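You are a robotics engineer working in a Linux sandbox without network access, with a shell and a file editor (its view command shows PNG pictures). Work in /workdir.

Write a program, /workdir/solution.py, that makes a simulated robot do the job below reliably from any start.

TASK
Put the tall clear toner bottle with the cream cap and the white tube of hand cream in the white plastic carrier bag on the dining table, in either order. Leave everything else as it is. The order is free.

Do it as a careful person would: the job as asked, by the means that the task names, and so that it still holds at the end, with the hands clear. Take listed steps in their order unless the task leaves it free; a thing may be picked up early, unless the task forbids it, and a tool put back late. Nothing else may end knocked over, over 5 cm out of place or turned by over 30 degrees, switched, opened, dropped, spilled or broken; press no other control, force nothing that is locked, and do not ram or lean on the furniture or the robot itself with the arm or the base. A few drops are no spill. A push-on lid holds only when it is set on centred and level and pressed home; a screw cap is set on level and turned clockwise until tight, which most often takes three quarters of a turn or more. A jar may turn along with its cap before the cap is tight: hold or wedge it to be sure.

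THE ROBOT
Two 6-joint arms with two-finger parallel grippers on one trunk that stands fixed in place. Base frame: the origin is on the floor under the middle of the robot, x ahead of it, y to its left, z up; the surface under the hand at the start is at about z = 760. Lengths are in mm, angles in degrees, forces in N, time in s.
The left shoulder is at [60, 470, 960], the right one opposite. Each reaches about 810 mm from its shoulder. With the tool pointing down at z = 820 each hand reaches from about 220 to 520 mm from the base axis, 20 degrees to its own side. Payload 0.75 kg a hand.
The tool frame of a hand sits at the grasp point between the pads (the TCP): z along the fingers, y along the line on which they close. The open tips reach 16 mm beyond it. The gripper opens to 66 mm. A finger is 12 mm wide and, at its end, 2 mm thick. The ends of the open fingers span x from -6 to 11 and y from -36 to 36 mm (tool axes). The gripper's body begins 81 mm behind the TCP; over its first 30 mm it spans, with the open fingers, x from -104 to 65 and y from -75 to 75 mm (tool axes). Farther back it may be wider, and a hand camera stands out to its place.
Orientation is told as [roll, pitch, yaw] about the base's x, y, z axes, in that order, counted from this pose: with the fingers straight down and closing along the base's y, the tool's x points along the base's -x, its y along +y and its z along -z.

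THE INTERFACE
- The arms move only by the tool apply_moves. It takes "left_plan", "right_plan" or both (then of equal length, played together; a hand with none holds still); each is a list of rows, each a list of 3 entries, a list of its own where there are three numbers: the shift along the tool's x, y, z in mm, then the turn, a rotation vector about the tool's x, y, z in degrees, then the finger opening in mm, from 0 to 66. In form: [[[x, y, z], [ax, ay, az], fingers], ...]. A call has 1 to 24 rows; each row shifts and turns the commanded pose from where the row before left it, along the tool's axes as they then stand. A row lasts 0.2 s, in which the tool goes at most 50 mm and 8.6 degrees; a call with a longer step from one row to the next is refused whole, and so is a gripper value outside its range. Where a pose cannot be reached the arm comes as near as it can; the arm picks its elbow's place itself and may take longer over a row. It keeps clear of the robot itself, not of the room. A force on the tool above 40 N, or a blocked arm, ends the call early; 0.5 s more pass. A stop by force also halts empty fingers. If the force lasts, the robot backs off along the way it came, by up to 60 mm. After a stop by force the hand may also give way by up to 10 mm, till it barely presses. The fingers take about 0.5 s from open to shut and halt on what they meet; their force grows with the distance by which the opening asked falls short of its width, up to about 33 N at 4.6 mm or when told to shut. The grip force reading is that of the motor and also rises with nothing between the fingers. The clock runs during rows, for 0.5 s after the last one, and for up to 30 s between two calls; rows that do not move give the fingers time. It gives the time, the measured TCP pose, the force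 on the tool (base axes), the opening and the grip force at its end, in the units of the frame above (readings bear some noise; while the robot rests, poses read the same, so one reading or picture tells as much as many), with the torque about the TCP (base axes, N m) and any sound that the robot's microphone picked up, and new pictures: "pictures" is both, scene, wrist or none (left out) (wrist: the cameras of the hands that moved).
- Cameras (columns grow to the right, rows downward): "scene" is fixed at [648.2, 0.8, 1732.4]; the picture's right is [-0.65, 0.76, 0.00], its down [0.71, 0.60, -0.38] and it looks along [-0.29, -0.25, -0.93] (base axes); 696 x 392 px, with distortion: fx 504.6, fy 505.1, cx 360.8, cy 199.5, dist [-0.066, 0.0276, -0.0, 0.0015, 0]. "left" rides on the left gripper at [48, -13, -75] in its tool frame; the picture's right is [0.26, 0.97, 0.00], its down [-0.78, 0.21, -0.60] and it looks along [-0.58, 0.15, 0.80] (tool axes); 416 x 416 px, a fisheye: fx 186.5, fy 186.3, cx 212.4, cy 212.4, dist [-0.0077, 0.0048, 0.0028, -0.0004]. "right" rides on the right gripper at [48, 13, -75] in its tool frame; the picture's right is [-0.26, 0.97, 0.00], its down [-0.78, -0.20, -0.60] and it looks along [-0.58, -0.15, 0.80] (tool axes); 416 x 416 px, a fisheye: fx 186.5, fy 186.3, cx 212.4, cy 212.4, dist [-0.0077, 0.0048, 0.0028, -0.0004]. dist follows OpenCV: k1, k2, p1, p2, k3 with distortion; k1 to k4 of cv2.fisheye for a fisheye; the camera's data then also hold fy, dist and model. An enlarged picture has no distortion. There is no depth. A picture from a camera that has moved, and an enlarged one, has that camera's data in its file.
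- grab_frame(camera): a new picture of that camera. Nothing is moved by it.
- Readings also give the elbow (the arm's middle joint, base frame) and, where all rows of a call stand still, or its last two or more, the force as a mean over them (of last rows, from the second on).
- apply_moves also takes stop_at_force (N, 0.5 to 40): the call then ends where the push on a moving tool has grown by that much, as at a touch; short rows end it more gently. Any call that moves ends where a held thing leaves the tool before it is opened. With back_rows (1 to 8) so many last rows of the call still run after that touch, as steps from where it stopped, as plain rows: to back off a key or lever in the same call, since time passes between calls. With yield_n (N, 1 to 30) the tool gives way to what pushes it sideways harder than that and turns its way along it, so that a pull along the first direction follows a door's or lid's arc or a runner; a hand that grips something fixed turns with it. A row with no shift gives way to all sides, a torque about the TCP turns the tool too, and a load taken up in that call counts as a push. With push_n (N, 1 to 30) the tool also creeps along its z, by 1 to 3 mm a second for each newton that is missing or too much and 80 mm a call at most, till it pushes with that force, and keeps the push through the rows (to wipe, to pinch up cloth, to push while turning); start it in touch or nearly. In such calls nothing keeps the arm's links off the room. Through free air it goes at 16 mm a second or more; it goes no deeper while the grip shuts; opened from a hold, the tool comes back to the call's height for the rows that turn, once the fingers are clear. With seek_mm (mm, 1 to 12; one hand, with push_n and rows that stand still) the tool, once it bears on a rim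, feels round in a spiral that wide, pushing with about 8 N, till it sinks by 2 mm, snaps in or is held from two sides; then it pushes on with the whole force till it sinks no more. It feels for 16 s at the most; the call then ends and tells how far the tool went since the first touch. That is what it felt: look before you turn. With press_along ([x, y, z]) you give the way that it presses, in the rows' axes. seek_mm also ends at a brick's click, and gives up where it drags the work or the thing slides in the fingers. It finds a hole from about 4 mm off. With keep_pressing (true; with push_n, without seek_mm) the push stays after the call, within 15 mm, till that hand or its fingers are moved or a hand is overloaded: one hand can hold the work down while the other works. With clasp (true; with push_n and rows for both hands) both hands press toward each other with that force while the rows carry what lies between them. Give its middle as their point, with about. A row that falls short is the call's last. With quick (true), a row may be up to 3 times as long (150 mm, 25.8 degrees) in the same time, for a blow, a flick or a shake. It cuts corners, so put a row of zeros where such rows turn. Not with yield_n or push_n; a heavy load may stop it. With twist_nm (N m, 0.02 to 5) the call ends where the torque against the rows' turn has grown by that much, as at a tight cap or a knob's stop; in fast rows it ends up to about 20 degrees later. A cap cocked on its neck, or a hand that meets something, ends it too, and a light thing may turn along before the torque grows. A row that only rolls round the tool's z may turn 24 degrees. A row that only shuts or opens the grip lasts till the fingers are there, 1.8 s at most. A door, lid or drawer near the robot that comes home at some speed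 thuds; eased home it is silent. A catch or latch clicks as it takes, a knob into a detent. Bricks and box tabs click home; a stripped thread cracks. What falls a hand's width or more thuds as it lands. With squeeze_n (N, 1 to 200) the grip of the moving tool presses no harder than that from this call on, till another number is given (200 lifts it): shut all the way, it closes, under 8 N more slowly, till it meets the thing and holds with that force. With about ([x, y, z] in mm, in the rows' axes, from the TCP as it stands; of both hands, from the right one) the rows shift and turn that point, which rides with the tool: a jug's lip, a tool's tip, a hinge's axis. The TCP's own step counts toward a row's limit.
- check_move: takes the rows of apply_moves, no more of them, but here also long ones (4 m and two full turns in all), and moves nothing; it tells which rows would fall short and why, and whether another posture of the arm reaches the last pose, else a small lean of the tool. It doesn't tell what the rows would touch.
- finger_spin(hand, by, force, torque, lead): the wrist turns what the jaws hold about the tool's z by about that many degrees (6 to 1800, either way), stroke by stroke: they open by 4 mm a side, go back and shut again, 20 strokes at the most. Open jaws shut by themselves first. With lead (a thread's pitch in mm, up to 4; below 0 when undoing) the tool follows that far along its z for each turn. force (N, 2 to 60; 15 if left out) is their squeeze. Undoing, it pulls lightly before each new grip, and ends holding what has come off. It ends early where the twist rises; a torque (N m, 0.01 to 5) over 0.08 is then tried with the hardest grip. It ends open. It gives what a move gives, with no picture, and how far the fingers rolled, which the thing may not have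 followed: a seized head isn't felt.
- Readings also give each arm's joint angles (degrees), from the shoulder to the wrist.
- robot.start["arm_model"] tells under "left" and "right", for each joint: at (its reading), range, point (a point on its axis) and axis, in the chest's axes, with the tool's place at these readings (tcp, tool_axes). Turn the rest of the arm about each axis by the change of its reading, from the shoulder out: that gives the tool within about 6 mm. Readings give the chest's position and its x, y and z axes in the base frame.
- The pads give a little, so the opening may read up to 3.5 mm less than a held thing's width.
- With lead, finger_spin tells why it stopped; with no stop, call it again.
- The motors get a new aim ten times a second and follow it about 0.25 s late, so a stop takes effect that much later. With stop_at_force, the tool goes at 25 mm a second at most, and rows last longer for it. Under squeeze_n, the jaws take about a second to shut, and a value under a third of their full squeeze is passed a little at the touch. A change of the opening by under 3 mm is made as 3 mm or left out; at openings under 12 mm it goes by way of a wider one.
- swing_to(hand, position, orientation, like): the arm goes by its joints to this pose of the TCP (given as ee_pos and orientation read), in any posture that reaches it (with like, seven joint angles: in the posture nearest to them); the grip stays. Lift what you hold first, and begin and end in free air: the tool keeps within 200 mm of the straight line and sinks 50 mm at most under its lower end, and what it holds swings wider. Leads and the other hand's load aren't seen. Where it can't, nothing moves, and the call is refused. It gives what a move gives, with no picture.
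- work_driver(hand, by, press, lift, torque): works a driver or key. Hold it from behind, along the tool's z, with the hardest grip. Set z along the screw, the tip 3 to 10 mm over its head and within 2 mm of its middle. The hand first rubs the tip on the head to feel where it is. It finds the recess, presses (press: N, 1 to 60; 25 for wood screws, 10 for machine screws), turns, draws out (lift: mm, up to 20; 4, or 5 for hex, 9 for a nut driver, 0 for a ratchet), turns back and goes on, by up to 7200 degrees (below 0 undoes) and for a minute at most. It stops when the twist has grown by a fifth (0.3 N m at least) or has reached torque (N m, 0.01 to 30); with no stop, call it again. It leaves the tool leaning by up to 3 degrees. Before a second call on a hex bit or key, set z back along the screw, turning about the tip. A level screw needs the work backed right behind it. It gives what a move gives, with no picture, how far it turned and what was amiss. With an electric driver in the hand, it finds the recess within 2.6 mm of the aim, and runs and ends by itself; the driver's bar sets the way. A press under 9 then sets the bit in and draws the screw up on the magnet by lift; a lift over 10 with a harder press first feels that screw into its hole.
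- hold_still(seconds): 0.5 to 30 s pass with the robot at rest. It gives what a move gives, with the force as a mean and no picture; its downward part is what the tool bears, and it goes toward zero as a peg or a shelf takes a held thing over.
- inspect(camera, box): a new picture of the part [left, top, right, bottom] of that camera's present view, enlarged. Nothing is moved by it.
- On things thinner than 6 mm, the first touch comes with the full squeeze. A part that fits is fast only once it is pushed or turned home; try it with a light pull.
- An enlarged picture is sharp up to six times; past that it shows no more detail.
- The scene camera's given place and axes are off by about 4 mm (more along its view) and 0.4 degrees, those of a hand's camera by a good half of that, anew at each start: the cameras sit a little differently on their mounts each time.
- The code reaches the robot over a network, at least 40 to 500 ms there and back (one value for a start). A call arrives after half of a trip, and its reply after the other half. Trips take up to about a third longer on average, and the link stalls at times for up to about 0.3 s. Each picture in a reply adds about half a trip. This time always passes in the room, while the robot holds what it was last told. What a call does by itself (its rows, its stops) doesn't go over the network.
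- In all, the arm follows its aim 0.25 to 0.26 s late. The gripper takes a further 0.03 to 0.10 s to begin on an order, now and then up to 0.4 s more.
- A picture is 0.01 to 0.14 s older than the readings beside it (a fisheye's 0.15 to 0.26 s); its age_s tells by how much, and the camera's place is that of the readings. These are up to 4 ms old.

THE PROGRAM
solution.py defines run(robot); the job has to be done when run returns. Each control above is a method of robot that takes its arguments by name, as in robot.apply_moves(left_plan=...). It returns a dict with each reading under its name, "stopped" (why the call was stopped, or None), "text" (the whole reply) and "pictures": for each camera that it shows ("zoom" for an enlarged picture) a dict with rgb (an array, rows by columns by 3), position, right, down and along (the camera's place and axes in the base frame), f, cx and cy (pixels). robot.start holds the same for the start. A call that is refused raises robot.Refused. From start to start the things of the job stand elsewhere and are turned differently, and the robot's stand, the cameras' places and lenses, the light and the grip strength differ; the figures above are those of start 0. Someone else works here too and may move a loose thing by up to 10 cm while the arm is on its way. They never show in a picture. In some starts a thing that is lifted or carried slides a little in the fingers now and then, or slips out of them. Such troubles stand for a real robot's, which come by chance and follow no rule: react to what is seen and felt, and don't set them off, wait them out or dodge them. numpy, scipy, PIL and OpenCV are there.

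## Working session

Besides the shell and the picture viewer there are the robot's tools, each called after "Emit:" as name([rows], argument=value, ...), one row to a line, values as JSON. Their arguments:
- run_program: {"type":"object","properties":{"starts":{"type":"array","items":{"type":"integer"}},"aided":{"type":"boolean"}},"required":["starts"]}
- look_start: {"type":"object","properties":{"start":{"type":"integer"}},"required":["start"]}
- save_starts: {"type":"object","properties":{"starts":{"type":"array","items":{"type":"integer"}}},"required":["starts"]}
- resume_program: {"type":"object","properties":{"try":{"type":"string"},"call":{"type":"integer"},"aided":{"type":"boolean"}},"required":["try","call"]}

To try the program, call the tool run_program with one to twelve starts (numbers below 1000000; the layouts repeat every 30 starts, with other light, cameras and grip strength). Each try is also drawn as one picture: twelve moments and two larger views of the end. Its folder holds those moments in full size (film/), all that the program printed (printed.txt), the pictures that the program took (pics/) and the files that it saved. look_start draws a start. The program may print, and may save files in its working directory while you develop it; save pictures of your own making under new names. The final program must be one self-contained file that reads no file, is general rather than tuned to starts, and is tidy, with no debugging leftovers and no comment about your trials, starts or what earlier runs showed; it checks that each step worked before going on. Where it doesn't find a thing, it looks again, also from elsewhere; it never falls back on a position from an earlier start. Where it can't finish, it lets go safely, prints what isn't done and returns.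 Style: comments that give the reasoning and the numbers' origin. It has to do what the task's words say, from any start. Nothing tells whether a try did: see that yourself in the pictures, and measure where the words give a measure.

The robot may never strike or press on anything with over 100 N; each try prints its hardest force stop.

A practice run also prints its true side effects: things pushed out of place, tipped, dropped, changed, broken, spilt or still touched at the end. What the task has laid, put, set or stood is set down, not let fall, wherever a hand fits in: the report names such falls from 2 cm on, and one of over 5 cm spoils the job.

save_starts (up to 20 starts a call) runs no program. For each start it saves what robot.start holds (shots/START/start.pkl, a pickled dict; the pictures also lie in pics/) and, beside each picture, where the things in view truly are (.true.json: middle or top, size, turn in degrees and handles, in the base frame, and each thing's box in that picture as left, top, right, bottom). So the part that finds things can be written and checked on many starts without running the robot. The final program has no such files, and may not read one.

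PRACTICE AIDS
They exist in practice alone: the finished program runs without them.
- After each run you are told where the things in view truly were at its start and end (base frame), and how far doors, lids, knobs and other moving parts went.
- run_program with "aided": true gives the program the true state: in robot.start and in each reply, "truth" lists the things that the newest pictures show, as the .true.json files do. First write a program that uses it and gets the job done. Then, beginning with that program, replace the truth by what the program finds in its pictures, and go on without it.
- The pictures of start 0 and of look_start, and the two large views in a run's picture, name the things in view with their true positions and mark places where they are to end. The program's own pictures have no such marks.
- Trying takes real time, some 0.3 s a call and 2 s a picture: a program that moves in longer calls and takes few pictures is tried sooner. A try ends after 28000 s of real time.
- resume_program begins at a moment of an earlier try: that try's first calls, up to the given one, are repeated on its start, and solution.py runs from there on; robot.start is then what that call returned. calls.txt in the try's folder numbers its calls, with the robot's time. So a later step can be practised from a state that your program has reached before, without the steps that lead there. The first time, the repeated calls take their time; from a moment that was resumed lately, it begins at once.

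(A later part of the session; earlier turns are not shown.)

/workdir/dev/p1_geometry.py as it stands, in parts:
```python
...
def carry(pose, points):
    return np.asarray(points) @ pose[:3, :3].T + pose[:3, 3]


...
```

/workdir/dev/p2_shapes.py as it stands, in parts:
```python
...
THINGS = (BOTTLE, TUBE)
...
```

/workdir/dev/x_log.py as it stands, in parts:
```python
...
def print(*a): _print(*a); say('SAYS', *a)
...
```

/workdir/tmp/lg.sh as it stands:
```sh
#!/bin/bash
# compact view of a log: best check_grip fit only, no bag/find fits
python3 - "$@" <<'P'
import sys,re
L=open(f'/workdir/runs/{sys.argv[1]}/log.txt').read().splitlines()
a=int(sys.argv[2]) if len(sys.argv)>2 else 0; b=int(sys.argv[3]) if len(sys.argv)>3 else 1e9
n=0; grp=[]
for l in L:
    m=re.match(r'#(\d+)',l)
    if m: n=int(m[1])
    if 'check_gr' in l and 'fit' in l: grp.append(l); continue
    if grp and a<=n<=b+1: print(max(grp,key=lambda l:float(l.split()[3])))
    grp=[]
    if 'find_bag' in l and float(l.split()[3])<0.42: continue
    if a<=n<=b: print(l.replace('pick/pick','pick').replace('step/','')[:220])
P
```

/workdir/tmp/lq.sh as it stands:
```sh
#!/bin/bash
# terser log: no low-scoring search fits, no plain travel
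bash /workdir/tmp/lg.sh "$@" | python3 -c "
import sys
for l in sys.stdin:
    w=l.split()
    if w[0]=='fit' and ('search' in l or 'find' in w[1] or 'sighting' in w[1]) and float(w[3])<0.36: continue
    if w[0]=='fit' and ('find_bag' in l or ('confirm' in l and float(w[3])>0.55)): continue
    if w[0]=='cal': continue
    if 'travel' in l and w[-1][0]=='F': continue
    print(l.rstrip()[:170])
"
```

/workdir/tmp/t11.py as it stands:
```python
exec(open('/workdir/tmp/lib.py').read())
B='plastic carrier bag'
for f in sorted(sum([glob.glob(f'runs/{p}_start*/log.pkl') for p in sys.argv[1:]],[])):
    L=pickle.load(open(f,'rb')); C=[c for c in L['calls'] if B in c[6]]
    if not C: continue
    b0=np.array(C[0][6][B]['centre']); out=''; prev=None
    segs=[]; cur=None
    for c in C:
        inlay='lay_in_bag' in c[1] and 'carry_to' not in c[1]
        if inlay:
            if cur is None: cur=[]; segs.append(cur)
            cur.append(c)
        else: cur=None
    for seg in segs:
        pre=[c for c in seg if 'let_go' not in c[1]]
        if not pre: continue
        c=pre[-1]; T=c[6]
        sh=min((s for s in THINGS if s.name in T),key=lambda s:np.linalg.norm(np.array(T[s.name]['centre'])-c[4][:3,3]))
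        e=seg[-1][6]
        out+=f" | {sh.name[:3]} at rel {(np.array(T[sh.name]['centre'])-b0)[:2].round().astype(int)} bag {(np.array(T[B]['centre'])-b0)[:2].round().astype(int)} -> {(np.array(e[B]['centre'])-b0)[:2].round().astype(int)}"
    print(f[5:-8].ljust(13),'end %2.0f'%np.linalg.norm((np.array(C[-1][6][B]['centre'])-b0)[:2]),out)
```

Emit:
run_program(starts=[272,300,301,302,303,304,305,306,307,308,309,310], aided=true)

```text
start 272: the program ran to its end; ended at 326 s after 253 calls; force stops 0; side effects: none; picture: runs/027_start272/film.png
truly, at the start (base frame, mm): toner bottle middle [315.0, -31.0, 859.0], turned -160.0 degrees; plastic carrier bag middle [644.0, -247.0, 806.0]; hand cream tube middle [412.0, 188.0, 830.0], turned 104.0 degrees; toner bottle cap middle [315.0, -31.0, 953.0], turned -160.0 degrees
truly, at the end (base frame, mm): toner bottle middle [613.0, -202.0, 783.0], turned 13.0 degrees; plastic carrier bag middle [627.0, -235.0, 797.0]; hand cream tube middle [552.0, -207.0, 773.0], turned -2.0 degrees
truly, parts that move: wipe pack lid turns from 0 (shut) to 160 (open) degrees: -0 at the start, -0 to -0 on the way, -0 at the end
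Looking again, because the toner bottle has slipped in the fingers.
Looking again, because the toner bottle has slipped in the fingers.
The toner bottle is in the bag.
The hand cream tube is in the bag.

start 300: the program ran to its end; ended at 160 s after 110 calls; force stops 0; side effects: none; picture: runs/027_start300/film.png
truly, at the start (base frame, mm): toner bottle middle [396.0, -16.0, 859.0], turned 67.0 degrees; plastic carrier bag middle [644.0, -298.0, 806.0]; hand cream tube middle [424.0, -142.0, 830.0], turned -74.0 degrees; toner bottle cap middle [396.0, -16.0, 953.0], turned 67.0 degrees
truly, at the end (base frame, mm): toner bottle middle [634.0, -259.0, 784.0], turned 15.0 degrees; plastic carrier bag middle [643.0, -288.0, 799.0]; hand cream tube middle [560.0, -275.0, 773.0], turned -166.0 degrees
truly, parts that move: wipe pack lid turns from 0 (shut) to 160 (open) degrees: -0 at the start, -0 to -0 on the way, -0 at the end
The toner bottle is in the bag.
The hand cream tube is in the bag.

start 301: the program ran to its end; ended at 275 s after 178 calls; force stops 0; side effects: none; picture: runs/027_start301/film.png
truly, at the start (base frame, mm): toner bottle middle [308.0, 142.0, 859.0], turned -25.0 degrees; plastic carrier bag middle [644.0, -248.0, 806.0]; hand cream tube middle [427.0, 162.0, 830.0], turned 10.0 degrees; toner bottle cap middle [308.0, 142.0, 953.0], turned -25.0 degrees
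truly, at the end (base frame, mm): toner bottle middle [616.0, -226.0, 784.0], turned -164.0 degrees; plastic carrier bag middle [629.0, -257.0, 798.0]; hand cream tube middle [532.0, -253.0, 773.0], turned 16.0 degrees
truly, parts that move: wipe pack lid turns from 0 (shut) to 160 (open) degrees: -0 at the start, -0 to -0 on the way, -0 at the end
Looking again, because the hand cream tube has slipped in the fingers.
The toner bottle is in the bag.
The hand cream tube is in the bag.

start 302: the program ran to its end; ended at 424 s after 504 calls; force stops 0; side effects: none; picture: runs/027_start302/film.png
truly, at the start (base frame, mm): toner bottle middle [315.0, -31.0, 859.0], turned -160.0 degrees; plastic carrier bag middle [644.0, -247.0, 806.0]; hand cream tube middle [412.0, 188.0, 830.0], turned 104.0 degrees; toner bottle cap middle [315.0, -31.0, 953.0], turned -160.0 degrees
truly, at the end (base frame, mm): toner bottle middle [212.0, -152.0, 784.0], turned -177.0 degrees; plastic carrier bag middle [625.0, -244.0, 797.0]; hand cream tube middle [533.0, -237.0, 773.0], turned 14.0 degrees; toner bottle cap middle [217.0, -246.0, 784.0], turned -177.0 degrees
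Looking again, because the right arm stopped in row 7 (right hand): the held thing left the tool; the commanded pose is now the measured one.
Looking again, because the toner bottle is not in the fingers.
Looking again, because the hand cream tube has slipped in the fingers.
Looking again, because the hand cream tube has slipped in the fingers.
Looking again, because no hand has a clear grip on the toner bottle.
Looking again, because no hand has a clear grip on the toner bottle.
Looking again, because no hand has a clear grip on the toner bottle.
Looking again, because no hand has a clear grip on the toner bottle.
Looking again, because no hand has a clear grip on the toner bottle.
Looking again, because no hand has a clear grip on the toner bottle.
Looking again, because no hand has a clear grip on the toner bottle.
The toner bottle is NOT in the bag.
The hand cream tube is in the bag.

start 303: the program ran to its end; ended at 175 s after 101 calls; force stops 0; side effects: none; picture: runs/027_start303/film.png
truly, at the start (base frame, mm): toner bottle middle [366.0, 18.0, 859.0], turned -118.0 degrees; plastic carrier bag middle [644.0, -198.0, 806.0]; hand cream tube middle [342.0, 132.0, 830.0], turned 53.0 degrees; toner bottle cap middle [366.0, 18.0, 953.0], turned -118.0 degrees
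truly, at the end (base frame, mm): toner bottle middle [612.0, -163.0, 784.0], turned -162.0 degrees; plastic carrier bag middle [635.0, -201.0, 796.0]; hand cream tube middle [564.0, -190.0, 773.0], turned -169.0 degrees
truly, parts that move: wipe pack lid turns from 0 (shut) to 160 (open) degrees: -0 at the start, -0 to -0 on the way, -0 at the end
The toner bottle is in the bag.
The hand cream tube is in the bag.

start 304: the program ran to its end; ended at 152 s after 97 calls; force stops 0; side effects: none; picture: runs/027_start304/film.png
truly, at the start (base frame, mm): toner bottle middle [558.0, -20.0, 859.0], turned -4.0 degrees; plastic carrier bag middle [694.0, -248.0, 806.0]; hand cream tube middle [452.0, 84.0, 830.0], turned -89.0 degrees; toner bottle cap middle [558.0, -20.0, 953.0], turned -4.0 degrees
truly, at the end (base frame, mm): toner bottle middle [646.0, -222.0, 784.0], turned -162.0 degrees; plastic carrier bag middle [662.0, -258.0, 795.0]; hand cream tube middle [574.0, -250.0, 773.0], turned -164.0 degrees
The toner bottle is in the bag.
The hand cream tube is in the bag.

start 305: the program ran to its end; ended at 196 s after 145 calls; force stops 0; side effects: none; picture: runs/027_start305/film.png
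truly, at the start (base frame, mm): toner bottle middle [403.0, -85.0, 859.0], turned -126.0 degrees; plastic carrier bag middle [644.0, -248.0, 806.0]; hand cream tube middle [440.0, 86.0, 830.0], turned 54.0 degrees; toner bottle cap middle [403.0, -85.0, 953.0], turned -126.0 degrees
truly, at the end (base frame, mm): toner bottle middle [624.0, -215.0, 784.0], turned -166.0 degrees; plastic carrier bag middle [644.0, -245.0, 798.0]; hand cream tube middle [540.0, -232.0, 773.0], turned 13.0 degrees
truly, parts that move: wipe pack lid turns from 0 (shut) to 160 (open) degrees: -0 at the start, -0 to -0 on the way, -0 at the end
Looking again, because the toner bottle has slipped in the fingers.
The toner bottle is in the bag.
The hand cream tube is in the bag.

start 306: the program ran to its end; ended at 174 s after 106 calls; force stops 0; side effects: none; picture: runs/027_start306/film.png
truly, at the start (base frame, mm): toner bottle middle [240.0, 154.0, 859.0], turned 86.0 degrees; plastic carrier bag middle [644.0, -248.0, 806.0]; hand cream tube middle [506.0, -37.0, 830.0], turned 160.0 degrees; toner bottle cap middle [240.0, 154.0, 953.0], turned 86.0 degrees
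truly, at the end (base frame, mm): toner bottle middle [608.0, -213.0, 784.0], turned -162.0 degrees; plastic carrier bag middle [632.0, -249.0, 795.0]; hand cream tube middle [558.0, -238.0, 773.0], turned 7.0 degrees
truly, parts that move: wipe pack lid turns from 0 (shut) to 160 (open) degrees: -0 at the start, -0 to -0 on the way, -0 at the end
The toner bottle is in the bag.
The hand cream tube is in the bag.

start 307: the program ran to its end; ended at 163 s after 95 calls; force stops 0; side effects: none; picture: runs/027_start307/film.png
truly, at the start (base frame, mm): toner bottle middle [281.0, 61.0, 859.0], turned 90.0 degrees; plastic carrier bag middle [644.0, -298.0, 806.0]; hand cream tube middle [357.0, -64.0, 830.0], turned -115.0 degrees; toner bottle cap middle [281.0, 61.0, 953.0], turned 90.0 degrees
truly, at the end (base frame, mm): toner bottle middle [619.0, -272.0, 784.0], turned 20.0 degrees; plastic carrier bag middle [635.0, -303.0, 798.0]; hand cream tube middle [559.0, -296.0, 785.0], turned 41.0 degrees
The toner bottle is in the bag.
The hand cream tube is in the bag.

start 308: the program ran to its end; ended at 171 s after 94 calls; force stops 0; side effects: none; picture: runs/027_start308/film.png
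truly, at the start (base frame, mm): toner bottle middle [372.0, 99.0, 859.0], turned 52.0 degrees; plastic carrier bag middle [644.0, -297.0, 806.0]; hand cream tube middle [418.0, -51.0, 830.0], turned 170.0 degrees; toner bottle cap middle [372.0, 99.0, 953.0], turned 52.0 degrees
truly, at the end (base frame, mm): toner bottle middle [622.0, -263.0, 784.0], turned 17.0 degrees; plastic carrier bag middle [641.0, -294.0, 792.0]; hand cream tube middle [552.0, -282.0, 773.0], turned 1.0 degrees
truly, parts that move: wipe pack lid turns from 0 (shut) to 160 (open) degrees: -0 at the start, -0 to -0 on the way, -0 at the end
The toner bottle is in the bag.
The hand cream tube is in the bag.

start 309: the program ran to its end; ended at 185 s after 138 calls; force stops 0; side effects: none; picture: runs/027_start309/film.png
truly, at the start (base frame, mm): toner bottle middle [434.0, 20.0, 859.0], turned 69.0 degrees; plastic carrier bag middle [644.0, -247.0, 806.0]; hand cream tube middle [410.0, 139.0, 830.0], turned -70.0 degrees; toner bottle cap middle [434.0, 20.0, 953.0], turned 69.0 degrees
truly, at the end (base frame, mm): toner bottle middle [614.0, -211.0, 783.0], turned 16.0 degrees; plastic carrier bag middle [637.0, -237.0, 797.0]; hand cream tube middle [546.0, -227.0, 773.0], turned -166.0 degrees
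truly, parts that move: wipe pack lid turns from 0 (shut) to 160 (open) degrees: -0 at the start, -0 to -0 on the way, -0 at the end
Looking again, because the toner bottle has slipped in the fingers.
The toner bottle is in the bag.
The hand cream tube is in the bag.

start 310: the program ran to its end; ended at 173 s after 119 calls; force stops 0; side effects: none; picture: runs/027_start310/film.png
truly, at the start (base frame, mm): toner bottle middle [257.0, 5.0, 859.0], turned 69.0 degrees; plastic carrier bag middle [644.0, -297.0, 806.0]; hand cream tube middle [464.0, 71.0, 830.0], turned 121.0 degrees; toner bottle cap middle [257.0, 5.0, 953.0], turned 69.0 degrees
truly, at the end (base frame, mm): toner bottle middle [629.0, -248.0, 784.0], turned -163.0 degrees; plastic carrier bag middle [639.0, -285.0, 797.0]; hand cream tube middle [562.0, -271.0, 773.0], turned 16.0 degrees
truly, parts that move: wipe pack lid turns from 0 (shut) to 160 (open) degrees: -0 at the start, -0 to -0 on the way, -0 at the end
The toner bottle is in the bag.
The hand cream tube is in the bag.
```

```bash
cd /workdir; bash tmp/lq.sh 027_start302 0 110 | cut -c1-190; python3 tmp/t11.py 027
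```

```text
#1 t3 park/travel l11 w66.0 [395 411 1086] d[-63 -290 -42] F16 ton[315 -31 859]t0 han[412 188 830]t0 pla[644 -247 806]
     fit find_upr/sighting ton 0.70 moved [0 0 0] err [5 6 0] at [320 -25] tint 0.099
     fit find_upr/sighting han 0.79 moved [2 -1 0] err [5 6 0] at [417 194] tint 0.033
SURVEY [('ton', '[-322 223 100]'), ('han', '[-219 440 70]')] bag [647 -240 760] yaw 1 todo ['ton', 'han']
PICK right toner bottle [320 -25 760] standing angle 75 h 99 across 0 q [45 34 117 -55 -56 24] cost 1.09
     fit calibrat/sight car 0.73 moved [-6 2 3] err [-2 9 3]
     fit calibrat/sight ton 0.56 moved [-6 2 1] err [-1 8 1]
     fit calibrat/sight ton 0.44 moved [-10 -5 2] err [-5 1 2]
#20 t31 pick/approach r2 w66.0 [318 -99 878] d[9 -10 5] F9
#21 t31 pick/approach r1 w66.0 [318 -96 878] d[0 -3 -6] F11
     fit approach/sight ton 0.49 moved [0 1 0] err [5 1 2]
#23 t33 pick/approach r2 w66.0 [319 -71 873] d[-1 -25 -2] F13
     fit approach/sight ton 0.46 moved [-1 2 -1] err [4 3 1]
#25 t34 pick/approach r4 w66.0 [320 -25 861] d[0 -44 7] F13
#26 t36 bag_it/pick r3 w42.0 [321 -24 861] d[0 0 -6] F10 ton[316 -32 859]t0
#27 t37 pick/withdraw r3 w42.0 [317 -25 880] d[3 1 -27] F18 ton[313 -33 879]t2
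#28 t38 pick/withdraw r2 w42.0 [318 -25 900] d[1 0 -6] F19 ton[313 -33 898]t0
     fit pick/check_gr ton 0.47 moved [-1 1 0] s 98 off [1 1 -4] ang 18 err [4 4 3]
#30 t42 lay_in_b/carry_to r11 w0.0 [316 -25 993] d[6 -1 -80] F3 ton[218 -151 784]t90 heard: thud stopped in row 7 (right hand): the held thing left the tool; the commande
SAYS Looking again, because the right arm stopped in row 7 (right hand): the held thing left the tool; the commanded pose is now the measured one.
     fit recover/check_gr ton 0.10 moved [-12 1 20] s 157 off [-3 2 4] ang 32 err [101 149 156]
SAYS Looking again, because the toner bottle is not in the fingers.
#32 t46 park/travel r11 w0.0 [489 -137 1080] d[-171 113 -84] F6 ton[212 -152 784]t90
     fit find_upr/sighting han 0.77 moved [2 -1 0] err [5 6 0] at [417 194] tint 0.036
     fit find_any/sighting ton 0.80 moved [2 -2 0] err [5 6 0] at [217 -147] tint 0.086
     fit find_any/sighting ton 0.49 moved [2 -1 0] err [5 7 0] at [217 -146] tint 0.082
     fit find_any/sighting ton 0.42 moved [2 5 0] err [0 58 0] at [212 -95] tint 0.076
     fit find_any/sighting ton 0.39 moved [2 -5 0] err [-15 148 0] at [197 -5] tint 0.039
SURVEY [('han', '[-220 440 70]'), ('ton', '[-428 103 24]')] bag [647 -240 760] yaw 1 todo ['ton', 'han']
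PICK left hand cream tube [417 194 760] standing angle 60 h 57 across 52 q [-38 27 135 0 -42 0] cost 0.10
     fit calibrat/sight han 0.87 moved [4 -18 1] err [9 -11 1]
     fit calibrat/sight han 0.53 moved [-22 -11 7] err [-17 -5 7]
#62 t76 pick/approach l2 w66.0 [362 239 852] d[9 16 8] F12
#63 t76 pick/approach l1 w66.0 [364 234 854] d[-2 4 -4] F8
     fit approach/sight han 0.48 moved [0 1 1] err [-2 11 7]
#65 t78 pick/approach l2 w66.0 [380 221 848] d[-16 13 6] F12
#66 t78 pick/approach l1 w66.0 [382 221 846] d[-1 1 -1] F12
     fit approach/sight han 0.51 moved [-1 2 -1] err [-3 13 6]
#68 t80 pick/approach l3 w66.0 [410 200 823] d[-27 22 21] F12
#69 t81 move_alo/pick l3 w38.8 [411 201 822] d[0 0 -4] F13 han[414 189 830]t0
#70 t82 pick/withdraw l3 w38.8 [411 199 848] d[0 2 -30] F14 han[413 188 856]t1
#71 t83 pick/withdraw l1 w38.8 [412 198 863] d[-2 2 -5] F16 han[414 187 871]t0
     fit pick/check_gr han 0.53 moved [0 1 -3] s 55 off [3 1 -5] ang 30 err [-5 15 7]
#73 t87 stand/carry_to l10 w38.4 [444 78 878] d[-32 122 -5] F15 han[446 68 886]t0
     fit carry_to/check_gr han 0.55 moved [-1 0 1] s 56 off [2 1 -3] ang 30 err [-4 15 6]
#75 t90 stand/set_down l1 w38.4 [442 77 869] d[1 -1 6] F14 han[444 65 878]t1
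#76 t91 stand/set_down l4 w38.4 [443 75 840] d[-2 -2 30] F10 han[445 64 847]t0
#77 t92 set_down/lower_an l1 w38.4 [442 75 833] d[-1 -1 2] F13 han[444 64 841]t0
#78 t93 set_down/lower_an l1 w36.8 [442 75 826] d[-1 -1 4] F13 han[443 66 834]t1
#79 t94 set_down/lower_an l1 w36.8 [442 75 823] d[-1 -2 3] F14 han[443 66 830]t1
#80 t95 set_down/lower_an l1 w36.8 [443 74 822] d[-2 0 -2] F16 han[444 65 830]t1
#81 t96 lower_an/let_go l3 w65.6 [443 74 820] d[-2 0 -4] F12 han[444 63 830]t0
#82 t98 let_go/withdraw l4 w65.6 [415 100 829] d[26 -27 -14] F16
#83 t99 let_go/withdraw l2 w65.6 [417 103 846] d[-3 -1 -5] F15
#84 t100 let_go/withdraw l3 w65.6 [389 130 868] d[26 -26 -13] F15
#85 t102 park/travel l13 w65.6 [394 125 1006] d[-7 6 -130] F10 left hand out of reach, approached as far as the arm can: row 9 (row 9: the arm can't take that pose from t
     fit find_upr/sighting han 0.78 moved [4 -1 0] err [5 6 0] at [449 69] tint 0.033
     fit find_any/sighting ton 0.80 moved [2 -2 0] err [5 7 0] at [217 -147] tint 0.084
     fit find_any/sighting ton 0.49 moved [2 -1 0] err [5 7 0] at [217 -146] tint 0.081
     fit find_any/sighting ton 0.41 moved [2 9 0] err [0 58 0] at [212 -96] tint 0.078
     fit find_any/sighting ton 0.37 moved [-8 -5 0] err [-15 148 0] at [197 -5] tint 0.038
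     fit find_any/sighting ton 0.37 moved [0 -15 0] err [3 38 0] at [215 -115] tint 0.081
SURVEY [('han', '[-192 314 70]'), ('ton', '[-428 103 24]')] bag [647 -241 760] yaw 1 todo ['ton', 'han']
PICK right hand cream tube [449 69 760] standing angle 70 h 57 across 43 q [55 50 87 0 -27 0] cost 0.00
#107 t120 move_alo/pick r3 w65.6 [307 -557 1096] d[-1 1 3] F3
     fit calibrat/sight han 0.69 moved [5 11 -7] err [10 17 -7]
     fit approach/confirm_ ton 0.30 moved [0 -1 0] err [5 5 0]
     fit approach/confirm_ ton 0.31 moved [-1 -1 0] err [4 6 0]
027_start272  end 21  | ton at rel [-48  44] bag [ 1 13] -> [-12  12] | han at rel [-99  45] bag [-16  12] -> [-17  12]
027_start300  end 10  | ton at rel [-38  33] bag [0 6] -> [-1  8] | han at rel [-78  28] bag [-1  9] -> [-1 10]
027_start301  end 17  | ton at rel [-47  16] bag [ 1 -1] -> [-13  -4] | han at rel [-89   4] bag [-14  -2] -> [-15  -9]
027_start302  end 19  | han at rel [-81  20] bag [-10   4] -> [-19   3]
027_start303  end  9  | ton at rel [-47  31] bag [-1  1] -> [-8  0] | han at rel [-90  14] bag [-5 -1] -> [-9 -3]
027_start304  end 34  | ton at rel [-48  28] bag [-3  0] -> [-19  -4] | han at rel [-102   12] bag [-20  -5] -> [-32 -10]
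027_start305  end  3  | ton at rel [-46  28] bag [1 3] -> [-5  3] | han at rel [-79  25] bag [-3  6] -> [0 3]
027_start306  end 12  | ton at rel [-55  29] bag [-5  0] -> [-8  0] | han at rel [-96  14] bag [-9  1] -> [-13  -1]
027_start307  end 10  | ton at rel [-47  21] bag [-1 -4] -> [-11  -8] | han at rel [-84   2] bag [-9 -5] -> [-9 -5]
027_start308  end  4  | ton at rel [-47  26] bag [ 0 -1] -> [-3  1] | han at rel [-88  22] bag [-2  3] -> [-3  3]
027_start309  end 12  | ton at rel [-46  32] bag [3 6] -> [-9  7] | han at rel [-93  26] bag [-10  10] -> [-7 10]
027_start310  end 13  | ton at rel [-41  34] bag [2 7] -> [-6  9] | han at rel [-80  30] bag [-5 12] -> [-5 12]
```

View /workdir/runs/027_start302/film.png

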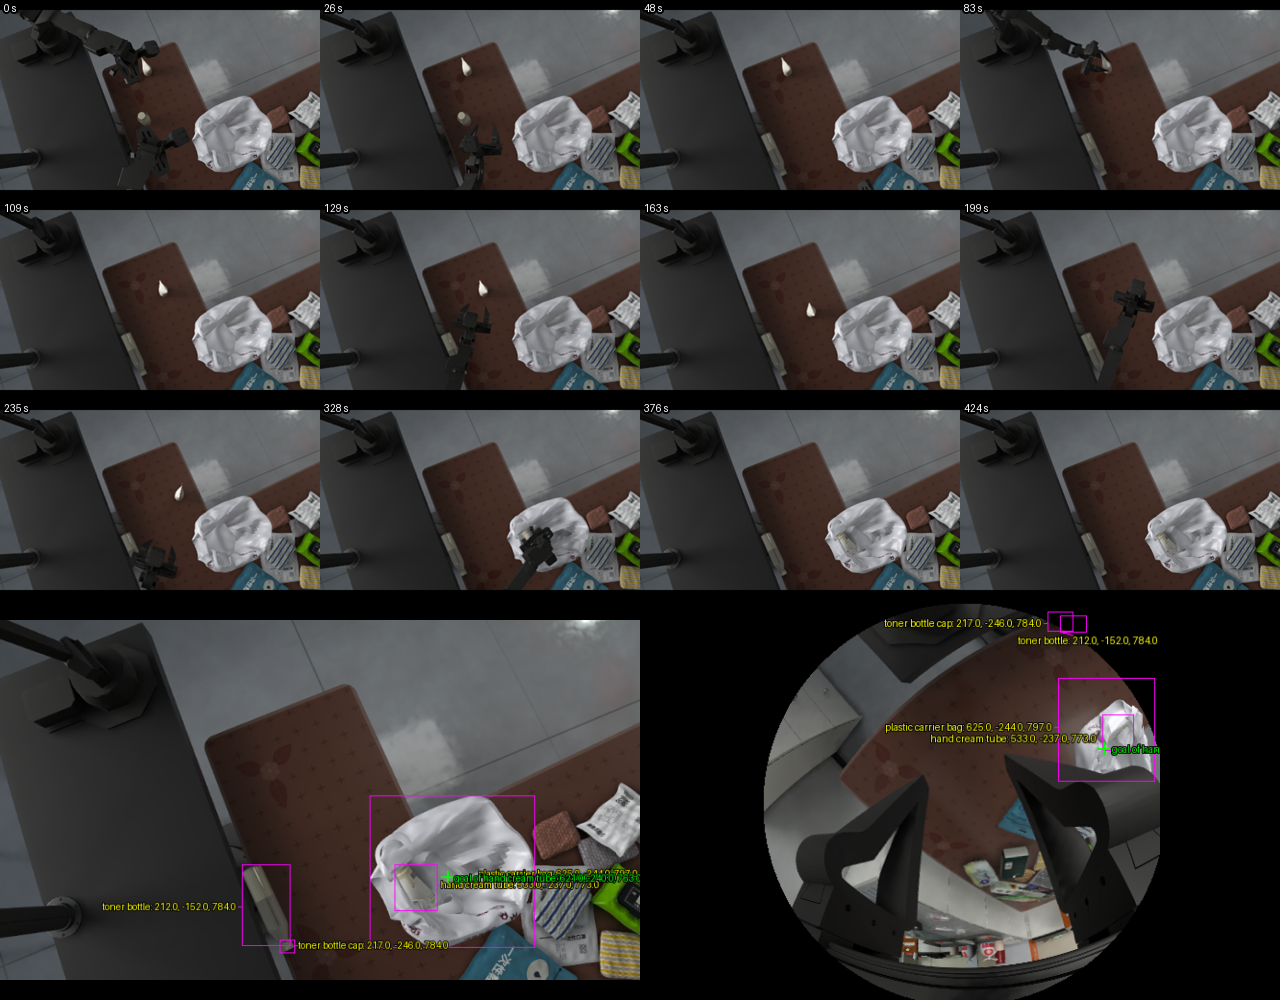

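```bash
cd /workdir; for s in 304 301 309; do grep -E "lay_in_b|let_go" runs/027_start$s/log.txt | grep -v "fit\|carry_to\|lower_an" | cut -c1-150 | tail -28; echo; done
```

```text
#34 t54 bag_it/lay_in_b r1 w42.6 [674 -309 974] d[-2 1 -2] F32 ton[665 -309 977]t51
#35 t56 bag_it/lay_in_b r8 w42.6 [671 -297 876] d[5 -9 102] F8 ton[662 -298 878]t52 pla[694 -248 805]
#36 t57 bag_it/lay_in_b r1 w42.6 [669 -298 867] d[2 0 3] F4 ton[661 -298 871]t52
#37 t59 bag_it/lay_in_b r3 w42.6 [660 -263 842] d[9 -36 20] F25 ton[652 -265 845]t61
#38 t60 bag_it/lay_in_b r1 w42.6 [661 -261 844] d[1 -2 -1] F27 ton[653 -262 847]t62
#39 t61 bag_it/lay_in_b r3 w42.6 [657 -234 834] d[7 -29 13] F30 ton[649 -236 837]t69 pla[694 -247 805]
#40 t62 bag_it/lay_in_b r3 w42.6 [652 -211 817] d[7 -23 17] F16 ton[645 -213 820]t78
#41 t64 bag_it/lay_in_b r4 w42.6 [656 -216 793] d[-3 2 20] F9 ton[649 -219 797]t91 pla[693 -247 802]
#42 t65 bag_it/lay_in_b r1 w42.5 [653 -216 787] d[3 -3 2] F14 ton[646 -220 791]t91 pla[691 -248 801]
#43 t66 lay_in_b/let_go r3 w56.0 [655 -217 790] d[-2 -5 -5] F9 ton[647 -220 783]t90 pla[684 -247 800]
#44 t68 let_go/withdraw r2 w56.2 [648 -220 790] d[6 -2 -5] F26 ton[642 -223 784]t90 pla[678 -250 800]
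#45 t69 let_go/withdraw r2 w56.5 [646 -220 798] d[3 -3 4] F29 ton[643 -223 783]t90 pla[675 -252 799]
#46 t70 let_go/withdraw r3 w56.5 [639 -234 830] d[12 11 -10] F26
#47 t72 let_go/withdraw r5 w56.5 [618 -255 887] d[24 18 -34] F25
#79 t123 bag_it/lay_in_b r7 w37.0 [610 -272 842] d[-4 -7 87] F7 han[605 -284 850]t54
#80 t124 bag_it/lay_in_b r1 w37.0 [604 -271 834] d[5 -2 1] F10 han[599 -282 842]t53 pla[674 -251 799]
#81 t125 bag_it/lay_in_b r3 w37.0 [596 -244 821] d[6 -28 7] F27 han[592 -257 827]t63 pla[674 -251 798]
#82 t126 bag_it/lay_in_b r1 w37.0 [600 -244 821] d[-1 -1 -2] F17 han[596 -258 827]t63 pla[674 -250 797]
#83 t127 bag_it/lay_in_b r4 w37.0 [601 -220 816] d[1 -27 5] F8 han[597 -235 819]t75
#84 t128 bag_it/lay_in_b r1 w37.0 [598 -222 810] d[3 -3 1] F5 han[594 -236 814]t75 pla[674 -250 796]
#85 t130 bag_it/lay_in_b r4 w37.0 [595 -220 782] d[-2 -6 19] F6 ton[644 -222 783]t90 han[592 -236 783]t87 pla[674 -253 795]
#86 t131 lay_in_b/let_go r3 w50.8 [597 -220 783] d[-3 -4 -7] F10 ton[652 -220 783]t90 han[589 -237 780]t90 pla[671 -253 796]
#87 t132 let_go/withdraw r2 w50.8 [591 -225 782] d[4 1 -7] F26 ton[647 -222 783]t90 han[583 -242 780]t90 pla[666 -255 796]
#88 t133 let_go/withdraw r2 w51.0 [589 -226 793] d[3 -1 4] F10 ton[646 -222 784]t90 han[583 -243 781]t89 pla[662 -257 796]
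#89 t135 let_go/withdraw r3 w51.0 [596 -231 835] d[0 8 -17] F27 han[576 -248 775]t96 pla[662 -258 796]
#90 t136 let_go/withdraw r4 w51.0 [587 -254 888] d[11 19 -34] F26 han[574 -250 773]t98 pla[662 -258 795]

#37 t60 bag_it/lay_in_b r1 w42.7 [609 -312 868] d[3 0 6] F10 ton[609 -307 859]t54
#38 t61 bag_it/lay_in_b r3 w42.7 [600 -278 847] d[9 -34 18] F22 ton[601 -273 841]t64
#39 t63 bag_it/lay_in_b r3 w42.7 [595 -247 831] d[7 -32 15] F20 ton[597 -242 828]t72
#40 t64 bag_it/lay_in_b r3 w42.7 [593 -225 816] d[4 -21 14] F4 ton[595 -220 815]t81
#41 t65 bag_it/lay_in_b r1 w42.7 [590 -227 811] d[4 1 2] F19 ton[592 -224 809]t80 pla[644 -248 804]
#42 t67 bag_it/lay_in_b r4 w42.7 [593 -231 787] d[-3 -1 20] F6 ton[597 -232 789]t90 pla[645 -249 802]
#43 t68 lay_in_b/let_go r3 w56.3 [594 -230 788] d[-1 -4 -4] F7 ton[597 -233 784]t90 pla[641 -249 801]
#44 t69 let_go/withdraw r2 w56.6 [586 -234 786] d[7 0 -3] F8 ton[596 -233 783]t90 pla[632 -252 801]
#45 t70 let_go/withdraw r2 w56.6 [592 -234 808] d[-1 -3 -4] F22
#46 t72 let_go/withdraw r2 w56.6 [589 -245 837] d[8 8 -9] F24 ton[596 -233 784]t90 pla[631 -252 801]
#47 t73 let_go/withdraw r4 w56.6 [576 -263 891] d[15 14 -37] F13
#86 t128 let_go/withdraw r4 w65.9 [392 120 849] d[20 40 5] F21
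#87 t129 let_go/withdraw r2 w65.9 [392 122 871] d[-2 -1 -1] F21
#88 t131 let_go/withdraw r4 w65.9 [368 85 885] d[22 38 7] F18
#126 t188 let_go/withdraw l4 w65.8 [419 101 807] d[28 -29 -9] F17
#127 t189 let_go/withdraw l2 w65.8 [422 97 834] d[-5 2 -14] F18
#128 t191 let_go/withdraw l4 w65.8 [394 125 855] d[28 -29 -9] F17
#161 t245 bag_it/lay_in_b r1 w29.1 [559 -296 917] d[-2 -2 -1] F20 han[566 -302 939]t54
#162 t247 bag_it/lay_in_b r7 w29.1 [560 -289 826] d[3 -9 88] F8 han[567 -294 848]t54 pla[631 -252 800]
#163 t248 bag_it/lay_in_b r1 w29.1 [555 -287 819] d[4 -4 0] F15 han[563 -291 842]t54
#164 t249 bag_it/lay_in_b r3 w29.1 [551 -259 811] d[4 -30 4] F5 han[559 -268 833]t63 pla[631 -251 800]
#165 t251 bag_it/lay_in_b r4 w29.1 [542 -234 793] d[7 -29 12] F6 ton[596 -233 783]t90 han[551 -246 811]t75 pla[627 -251 799]
#166 t253 bag_it/lay_in_b r4 w29.1 [545 -227 779] d[-3 -10 9] F6 ton[606 -229 783]t90 han[555 -244 793]t88 pla[630 -250 799]
#167 t254 lay_in_b/let_go r3 w42.9 [544 -227 778] d[-1 -3 -6] F6 ton[616 -226 784]t90 han[555 -244 785]t85 pla[634 -249 800]
#168 t255 let_go/withdraw r2 w43.0 [540 -230 778] d[3 0 -7] F23 han[554 -244 785]t85 pla[629 -254 800]
#169 t256 let_go/withdraw r2 w43.0 [541 -231 795] d[2 -2 -1] F8 han[548 -246 784]t86 pla[629 -256 799]
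#170 t258 let_go/withdraw r3 w43.0 [550 -243 826] d[-1 11 -12] F9 han[532 -253 773]t98 pla[629 -257 798]
#171 t259 let_go/withdraw r4 w43.0 [553 -260 882] d[3 17 -37] F9 han[532 -253 773]t99

#44 t52 let_go/withdraw r4 w65.8 [421 -11 876] d[26 34 -4] F18 ton[442 30 859]t1
#45 t53 let_go/withdraw r2 w65.8 [420 -10 894] d[1 0 -4] F18 ton[441 31 859]t0
#46 t54 let_go/withdraw r3 w65.8 [394 -43 911] d[25 33 -2] F17 ton[441 30 859]t0
#76 t97 bag_it/lay_in_b r2 w41.3 [616 -323 965] d[-4 5 4] F15 ton[617 -305 973]t56
#77 t99 bag_it/lay_in_b r8 w41.3 [616 -313 867] d[3 -12 101] F6 ton[617 -295 876]t57 pla[644 -247 805]
#78 t100 bag_it/lay_in_b r1 w41.3 [612 -312 860] d[3 -2 3] F7 ton[614 -295 869]t56
#79 t101 bag_it/lay_in_b r3 w41.3 [602 -279 836] d[10 -35 22] F24 ton[603 -263 845]t65
#80 t102 bag_it/lay_in_b r1 w41.3 [605 -275 836] d[-1 -4 0] F7 ton[606 -259 845]t67
#81 t103 bag_it/lay_in_b r3 w41.3 [599 -247 826] d[9 -29 14] F25 ton[601 -232 835]t74 pla[644 -247 806]
#82 t104 bag_it/lay_in_b r3 w41.3 [597 -222 810] d[5 -24 16] F6 ton[599 -208 820]t83 pla[646 -241 805]
#83 t105 bag_it/lay_in_b r1 w41.3 [595 -224 805] d[2 0 1] F9 ton[597 -210 815]t83 pla[646 -241 804]
#84 t106 bag_it/lay_in_b r4 w41.3 [597 -227 783] d[-1 -2 20] F6 ton[598 -215 792]t95 pla[647 -241 802]
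#85 t108 lay_in_b/let_go r3 w54.7 [597 -226 783] d[-3 -5 -8] F6 ton[603 -213 783]t90 pla[640 -238 801]
#86 t109 let_go/withdraw r2 w55.2 [591 -231 783] d[3 -1 -8] F25 ton[600 -215 783]t90 pla[636 -240 800]
#87 t110 let_go/withdraw r2 w55.2 [592 -232 797] d[1 -3 -1] F21 ton[599 -216 784]t90 pla[635 -240 800]
#88 t111 let_go/withdraw r3 w55.2 [594 -248 829] d[3 13 -13] F26
#89 t112 let_go/withdraw r4 w55.2 [588 -274 882] d[9 23 -35] F24 pla[635 -240 799]
#121 t159 bag_it/lay_in_b r7 w36.5 [558 -271 837] d[-3 -12 89] F9 han[563 -266 853]t53
#122 t160 bag_it/lay_in_b r1 w36.5 [554 -272 830] d[3 0 1] F8 han[559 -267 846]t52
#123 t161 bag_it/lay_in_b r3 w36.5 [548 -246 817] d[5 -28 11] F13 han[554 -243 830]t62 pla[634 -240 799]
#124 t163 bag_it/lay_in_b r4 w36.5 [542 -222 801] d[6 -25 15] F14 han[549 -223 814]t73 pla[630 -240 798]
#125 t164 bag_it/lay_in_b r4 w36.5 [547 -217 787] d[-3 -7 19] F8 ton[606 -213 783]t90 han[553 -220 795]t87 pla[635 -237 797]
#126 t165 bag_it/lay_in_b r1 w36.5 [545 -219 779] d[1 -3 2] F6 ton[608 -212 783]t90 han[551 -221 786]t87 pla[634 -237 797]
#127 t166 lay_in_b/let_go r3 w50.9 [544 -217 778] d[-3 -6 -7] F20 ton[616 -210 783]t90 han[549 -225 775]t96 pla[638 -236 797]
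#128 t167 let_go/withdraw r2 w51.6 [538 -224 779] d[4 -1 -8] F14 ton[614 -211 783]t90 han[546 -227 773]t98 pla[636 -236 798]
#129 t168 let_go/withdraw r2 w51.6 [542 -225 793] d[0 -3 0] F10 pla[636 -237 797]
#130 t169 let_go/withdraw r3 w51.6 [549 -234 825] d[1 9 -11] F9 pla[637 -237 797]
#131 t171 let_go/withdraw r5 w51.6 [551 -250 884] d[4 16 -36] F9 han[546 -227 773]t99
```

View /workdir/runs/027_start304/film.png

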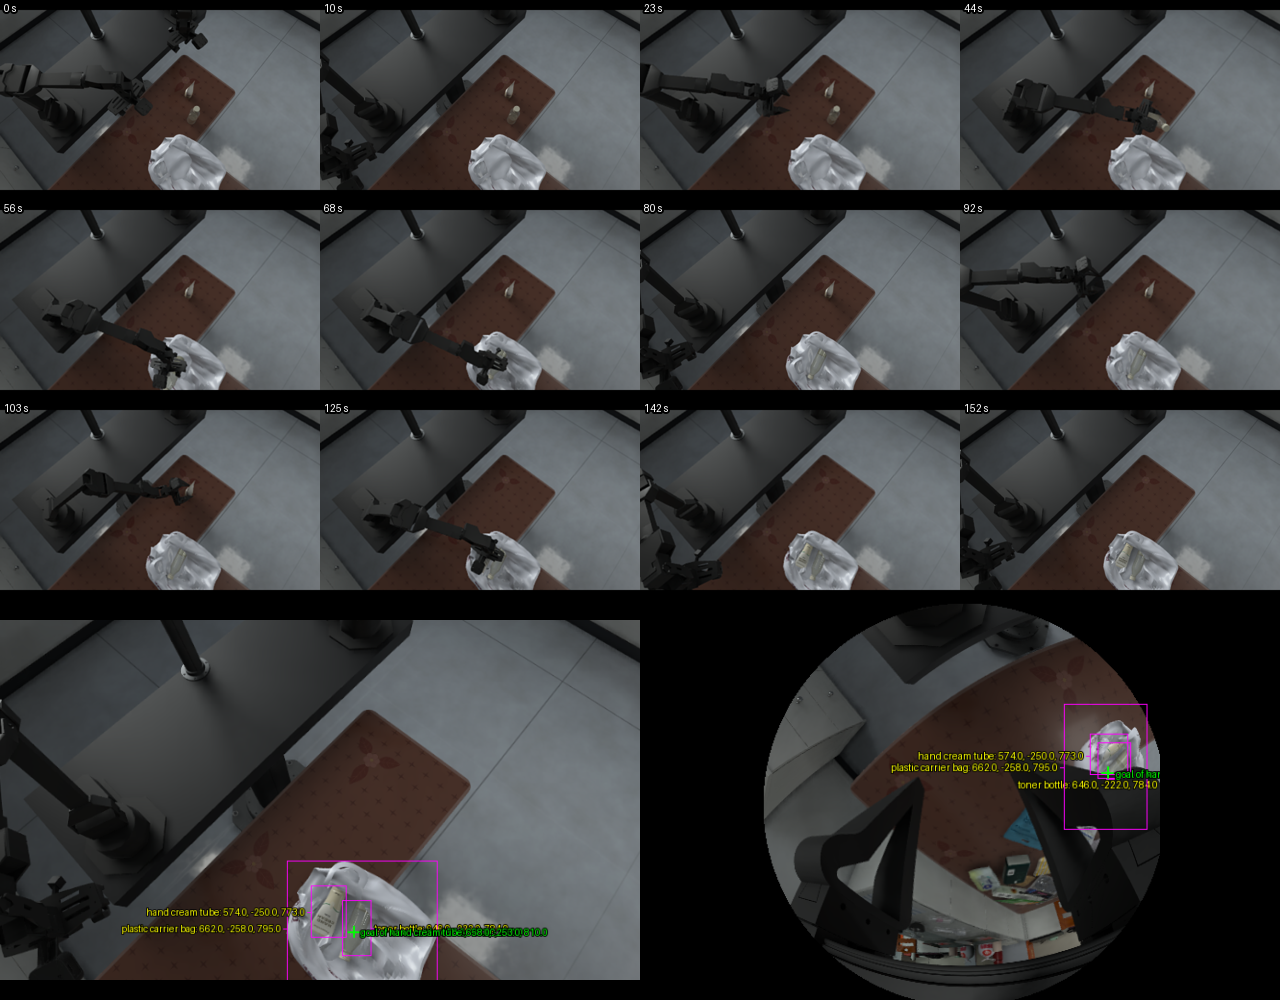

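```bash
cd /workdir; cat > tmp/t12.py <<'E'
exec(open('/workdir/tmp/lib.py').read())
B='plastic carrier bag'; R=[]
for f in sorted(sum([glob.glob(f'runs/{p}_start*/log.pkl') for p in sys.argv[1:]],[])):
    C=pickle.load(open(f,'rb'))['calls']
    for i,c in enumerate(C):
        if c[1][-2:]==['lay_in_bag','let_go'] and B in c[6]:
            p=C[i-1]; T=p[6]
            sh=min((s for s in THINGS if s.name in T),key=lambda s:np.linalg.norm(np.array(T[s.name]['centre'])-p[4][:3,3]))
            w=c[5]/2+3; tip=carry(c[4],[[x,y,16] for x in (-6,11) for y in (-w,w)])[:,2].min()
            x=lambda k:C[k][6][B]['centre'][0]
            R.append((tip,f"{f[5:-8]:13s} {sh.name[:3]} lean {np.degrees(np.arcsin(abs(c[4][2,1]))):2.0f} tcp z {p[4][2,3]:.0f} tip {tip:.0f} thing z {T[sh.name]['centre'][2]:.0f} t{T[sh.name].get('tilt',0)}->{C[i+4][6][sh.name]['centre'][2]:.0f} drag open {x(i)-x(i-1):3.0f} rise {x(i+2)-x(i):3.0f} rest {x(i+4)-x(i+2):3.0f}  hand dx {C[i+1][4][0,3]-c[4][0,3]:3.0f} dz {C[i+1][4][2,3]-c[4][2,3]:3.0f}"))
for n in ('ton','han'):
    for _,l in sorted(R):
        if f' {n} ' in l: print(l)
E
python3 tmp/t12.py 018 019 026 027
```

```text
018_start9    ton lean 12 tcp z 781 tip 758 thing z 797 t91->784 drag open  -4 rise  -5 rest   1  hand dx  -6 dz  -1
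027_start272  ton lean 12 tcp z 781 tip 759 thing z 796 t95->784 drag open  -6 rise  -7 rest   0  hand dx  -5 dz   0
019_start9    ton lean 12 tcp z 781 tip 760 thing z 801 t88->784 drag open  -8 rise  -8 rest   0  hand dx  -8 dz  -0
027_start307  ton lean 11 tcp z 781 tip 760 thing z 791 t92->784 drag open  -5 rise  -6 rest   1  hand dx  -6 dz  -1
018_start2    ton lean 12 tcp z 784 tip 760 thing z 794 t88->784 drag open  -3 rise  -3 rest   1  hand dx  -6 dz  -0
027_start309  ton lean 12 tcp z 783 tip 760 thing z 792 t95->784 drag open  -7 rise  -5 rest   0  hand dx  -6 dz  -0
026_start272  ton lean 13 tcp z 783 tip 761 thing z 796 t84->783 drag open  -6 rise  -9 rest   0  hand dx  -7 dz  -0
018_start16   ton lean 13 tcp z 783 tip 761 thing z 787 t90->784 drag open  -3 rise  -6 rest  -1  hand dx  -7 dz  -0
026_start118  ton lean 18 tcp z 787 tip 762 thing z 799 t85->784 drag open  -5 rise  -1 rest   0  hand dx  -6 dz  -2
027_start304  ton lean 25 tcp z 787 tip 762 thing z 791 t91->783 drag open  -7 rise  -9 rest   0  hand dx  -7 dz  -1
018_start4    ton lean 25 tcp z 788 tip 762 thing z 791 t87->783 drag open  -4 rise  -9 rest   1  hand dx  -8 dz  -1
026_start267  ton lean  6 tcp z 782 tip 762 thing z 789 t88->784 drag open  -8 rise  -5 rest   0  hand dx  -6 dz   0
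018_start25   ton lean 15 tcp z 784 tip 762 thing z 788 t90->784 drag open  -5 rise  -6 rest   1  hand dx  -6 dz  -1
026_start227  ton lean  9 tcp z 785 tip 762 thing z 786 t90->784 drag open  -3 rise   0 rest   0  hand dx  -6 dz  -0
027_start303  ton lean 18 tcp z 790 tip 763 thing z 792 t91->783 drag open  -2 rise  -5 rest   0  hand dx  -4 dz  -1
027_start300  ton lean 11 tcp z 788 tip 763 thing z 799 t91->783 drag open  -1 rise   0 rest   0  hand dx  -4 dz  -1
026_start101  ton lean 13 tcp z 788 tip 764 thing z 795 t89->784 drag open  -5 rise  -2 rest   0  hand dx  -6 dz  -1
027_start301  ton lean 13 tcp z 787 tip 764 thing z 789 t90->784 drag open  -4 rise  -9 rest  -1  hand dx  -9 dz  -2
027_start310  ton lean  9 tcp z 788 tip 765 thing z 798 t93->784 drag open  -3 rise  -5 rest   0  hand dx  -5 dz  -1
027_start306  ton lean 11 tcp z 789 tip 765 thing z 787 t91->784 drag open  -3 rise   0 rest   0  hand dx  -4 dz   0
026_start236  ton lean 12 tcp z 789 tip 765 thing z 794 t90->784 drag open  -2 rise   0 rest   0  hand dx  -6 dz  -2
027_start305  ton lean 12 tcp z 788 tip 765 thing z 798 t88->783 drag open  -5 rise  -1 rest   0  hand dx  -5 dz  -2
027_start308  ton lean  9 tcp z 790 tip 767 thing z 795 t91->784 drag open  -3 rise  -1 rest   1  hand dx  -5 dz   0
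019_start5    ton lean 12 tcp z 795 tip 771 thing z 791 t90->784 drag open  -3 rise  -1 rest   0  hand dx  -5 dz  -2
026_start118  han lean  9 tcp z 777 tip 757 thing z 793 t82->785 drag open  -5 rise  -4 rest   0  hand dx  -5 dz  -0
026_start101  han lean  4 tcp z 776 tip 758 thing z 788 t85->785 drag open  -4 rise  -3 rest   0  hand dx  -6 dz   3
018_start25   han lean  6 tcp z 779 tip 759 thing z 786 t88->773 drag open  -3 rise  -4 rest   0  hand dx  -7 dz   0
027_start310  han lean  0 tcp z 779 tip 759 thing z 788 t88->773 drag open   0 rise   0 rest   0  hand dx  -5 dz   1
026_start227  han lean  0 tcp z 779 tip 760 thing z 784 t86->773 drag open   1 rise  -3 rest   0  hand dx  -7 dz   0
027_start305  han lean  3 tcp z 779 tip 760 thing z 794 t85->773 drag open   3 rise   1 rest  -1  hand dx  -5 dz   5
027_start301  han lean  0 tcp z 779 tip 760 thing z 793 t88->773 drag open   4 rise  -5 rest   0  hand dx  -5 dz   1
027_start309  han lean  1 tcp z 779 tip 761 thing z 786 t87->773 drag open   4 rise  -2 rest   1  hand dx  -7 dz   1
018_start2    han lean  3 tcp z 779 tip 761 thing z 788 t86->773 drag open  -2 rise   0 rest   0  hand dx   0 dz  16
018_start16   han lean  0 tcp z 778 tip 761 thing z 782 t88->773 drag open  -3 rise  -4 rest   0  hand dx  -6 dz   0
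027_start272  han lean  0 tcp z 778 tip 761 thing z 795 t86->773 drag open  -4 rise   2 rest   1  hand dx  -3 dz  17
027_start308  han lean  0 tcp z 779 tip 761 thing z 784 t88->773 drag open   0 rise  -1 rest   0  hand dx  -6 dz   0
019_start5    han lean  0 tcp z 784 tip 761 thing z 785 t85->785 drag open   0 rise  -7 rest   0  hand dx  -8 dz   1
027_start300  han lean  0 tcp z 780 tip 762 thing z 792 t87->773 drag open   1 rise  -1 rest   0  hand dx  -5 dz   1
019_start9    han lean  0 tcp z 779 tip 762 thing z 786 t89->773 drag open   2 rise   0 rest   0  hand dx  -5 dz   1
027_start304  han lean  9 tcp z 782 tip 762 thing z 783 t87->773 drag open  -3 rise  -9 rest   0  hand dx  -7 dz  -1
026_start267  han lean  1 tcp z 779 tip 762 thing z 785 t87->773 drag open   6 rise  -7 rest   1  hand dx  -6 dz   0
027_start302  han lean  4 tcp z 781 tip 762 thing z 789 t82->773 drag open  -2 rise  -1 rest  -6  hand dx  -7 dz   0
027_start307  han lean  1 tcp z 781 tip 762 thing z 785 t85->785 drag open   0 rise   0 rest   0  hand dx  -8 dz  -0
026_start236  han lean  3 tcp z 782 tip 763 thing z 789 t87->773 drag open  -1 rise   1 rest   0  hand dx  -5 dz  -0
018_start4    han lean 10 tcp z 784 tip 763 thing z 782 t88->773 drag open  -1 rise  -7 rest   1  hand dx  -6 dz  -1
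026_start272  han lean  9 tcp z 785 tip 763 thing z 794 t88->785 drag open   0 rise   0 rest   0  hand dx  -1 dz  19
027_start303  han lean  7 tcp z 783 tip 763 thing z 784 t86->773 drag open   0 rise  -5 rest   1  hand dx  -6 dz  -3
018_start9    han lean  3 tcp z 784 tip 764 thing z 792 t88->773 drag open  -2 rise   1 rest   0  hand dx  -3 dz   1
027_start306  han lean  0 tcp z 783 tip 764 thing z 787 t84->773 drag open   0 rise  -6 rest   2  hand dx  -8 dz  -0
```

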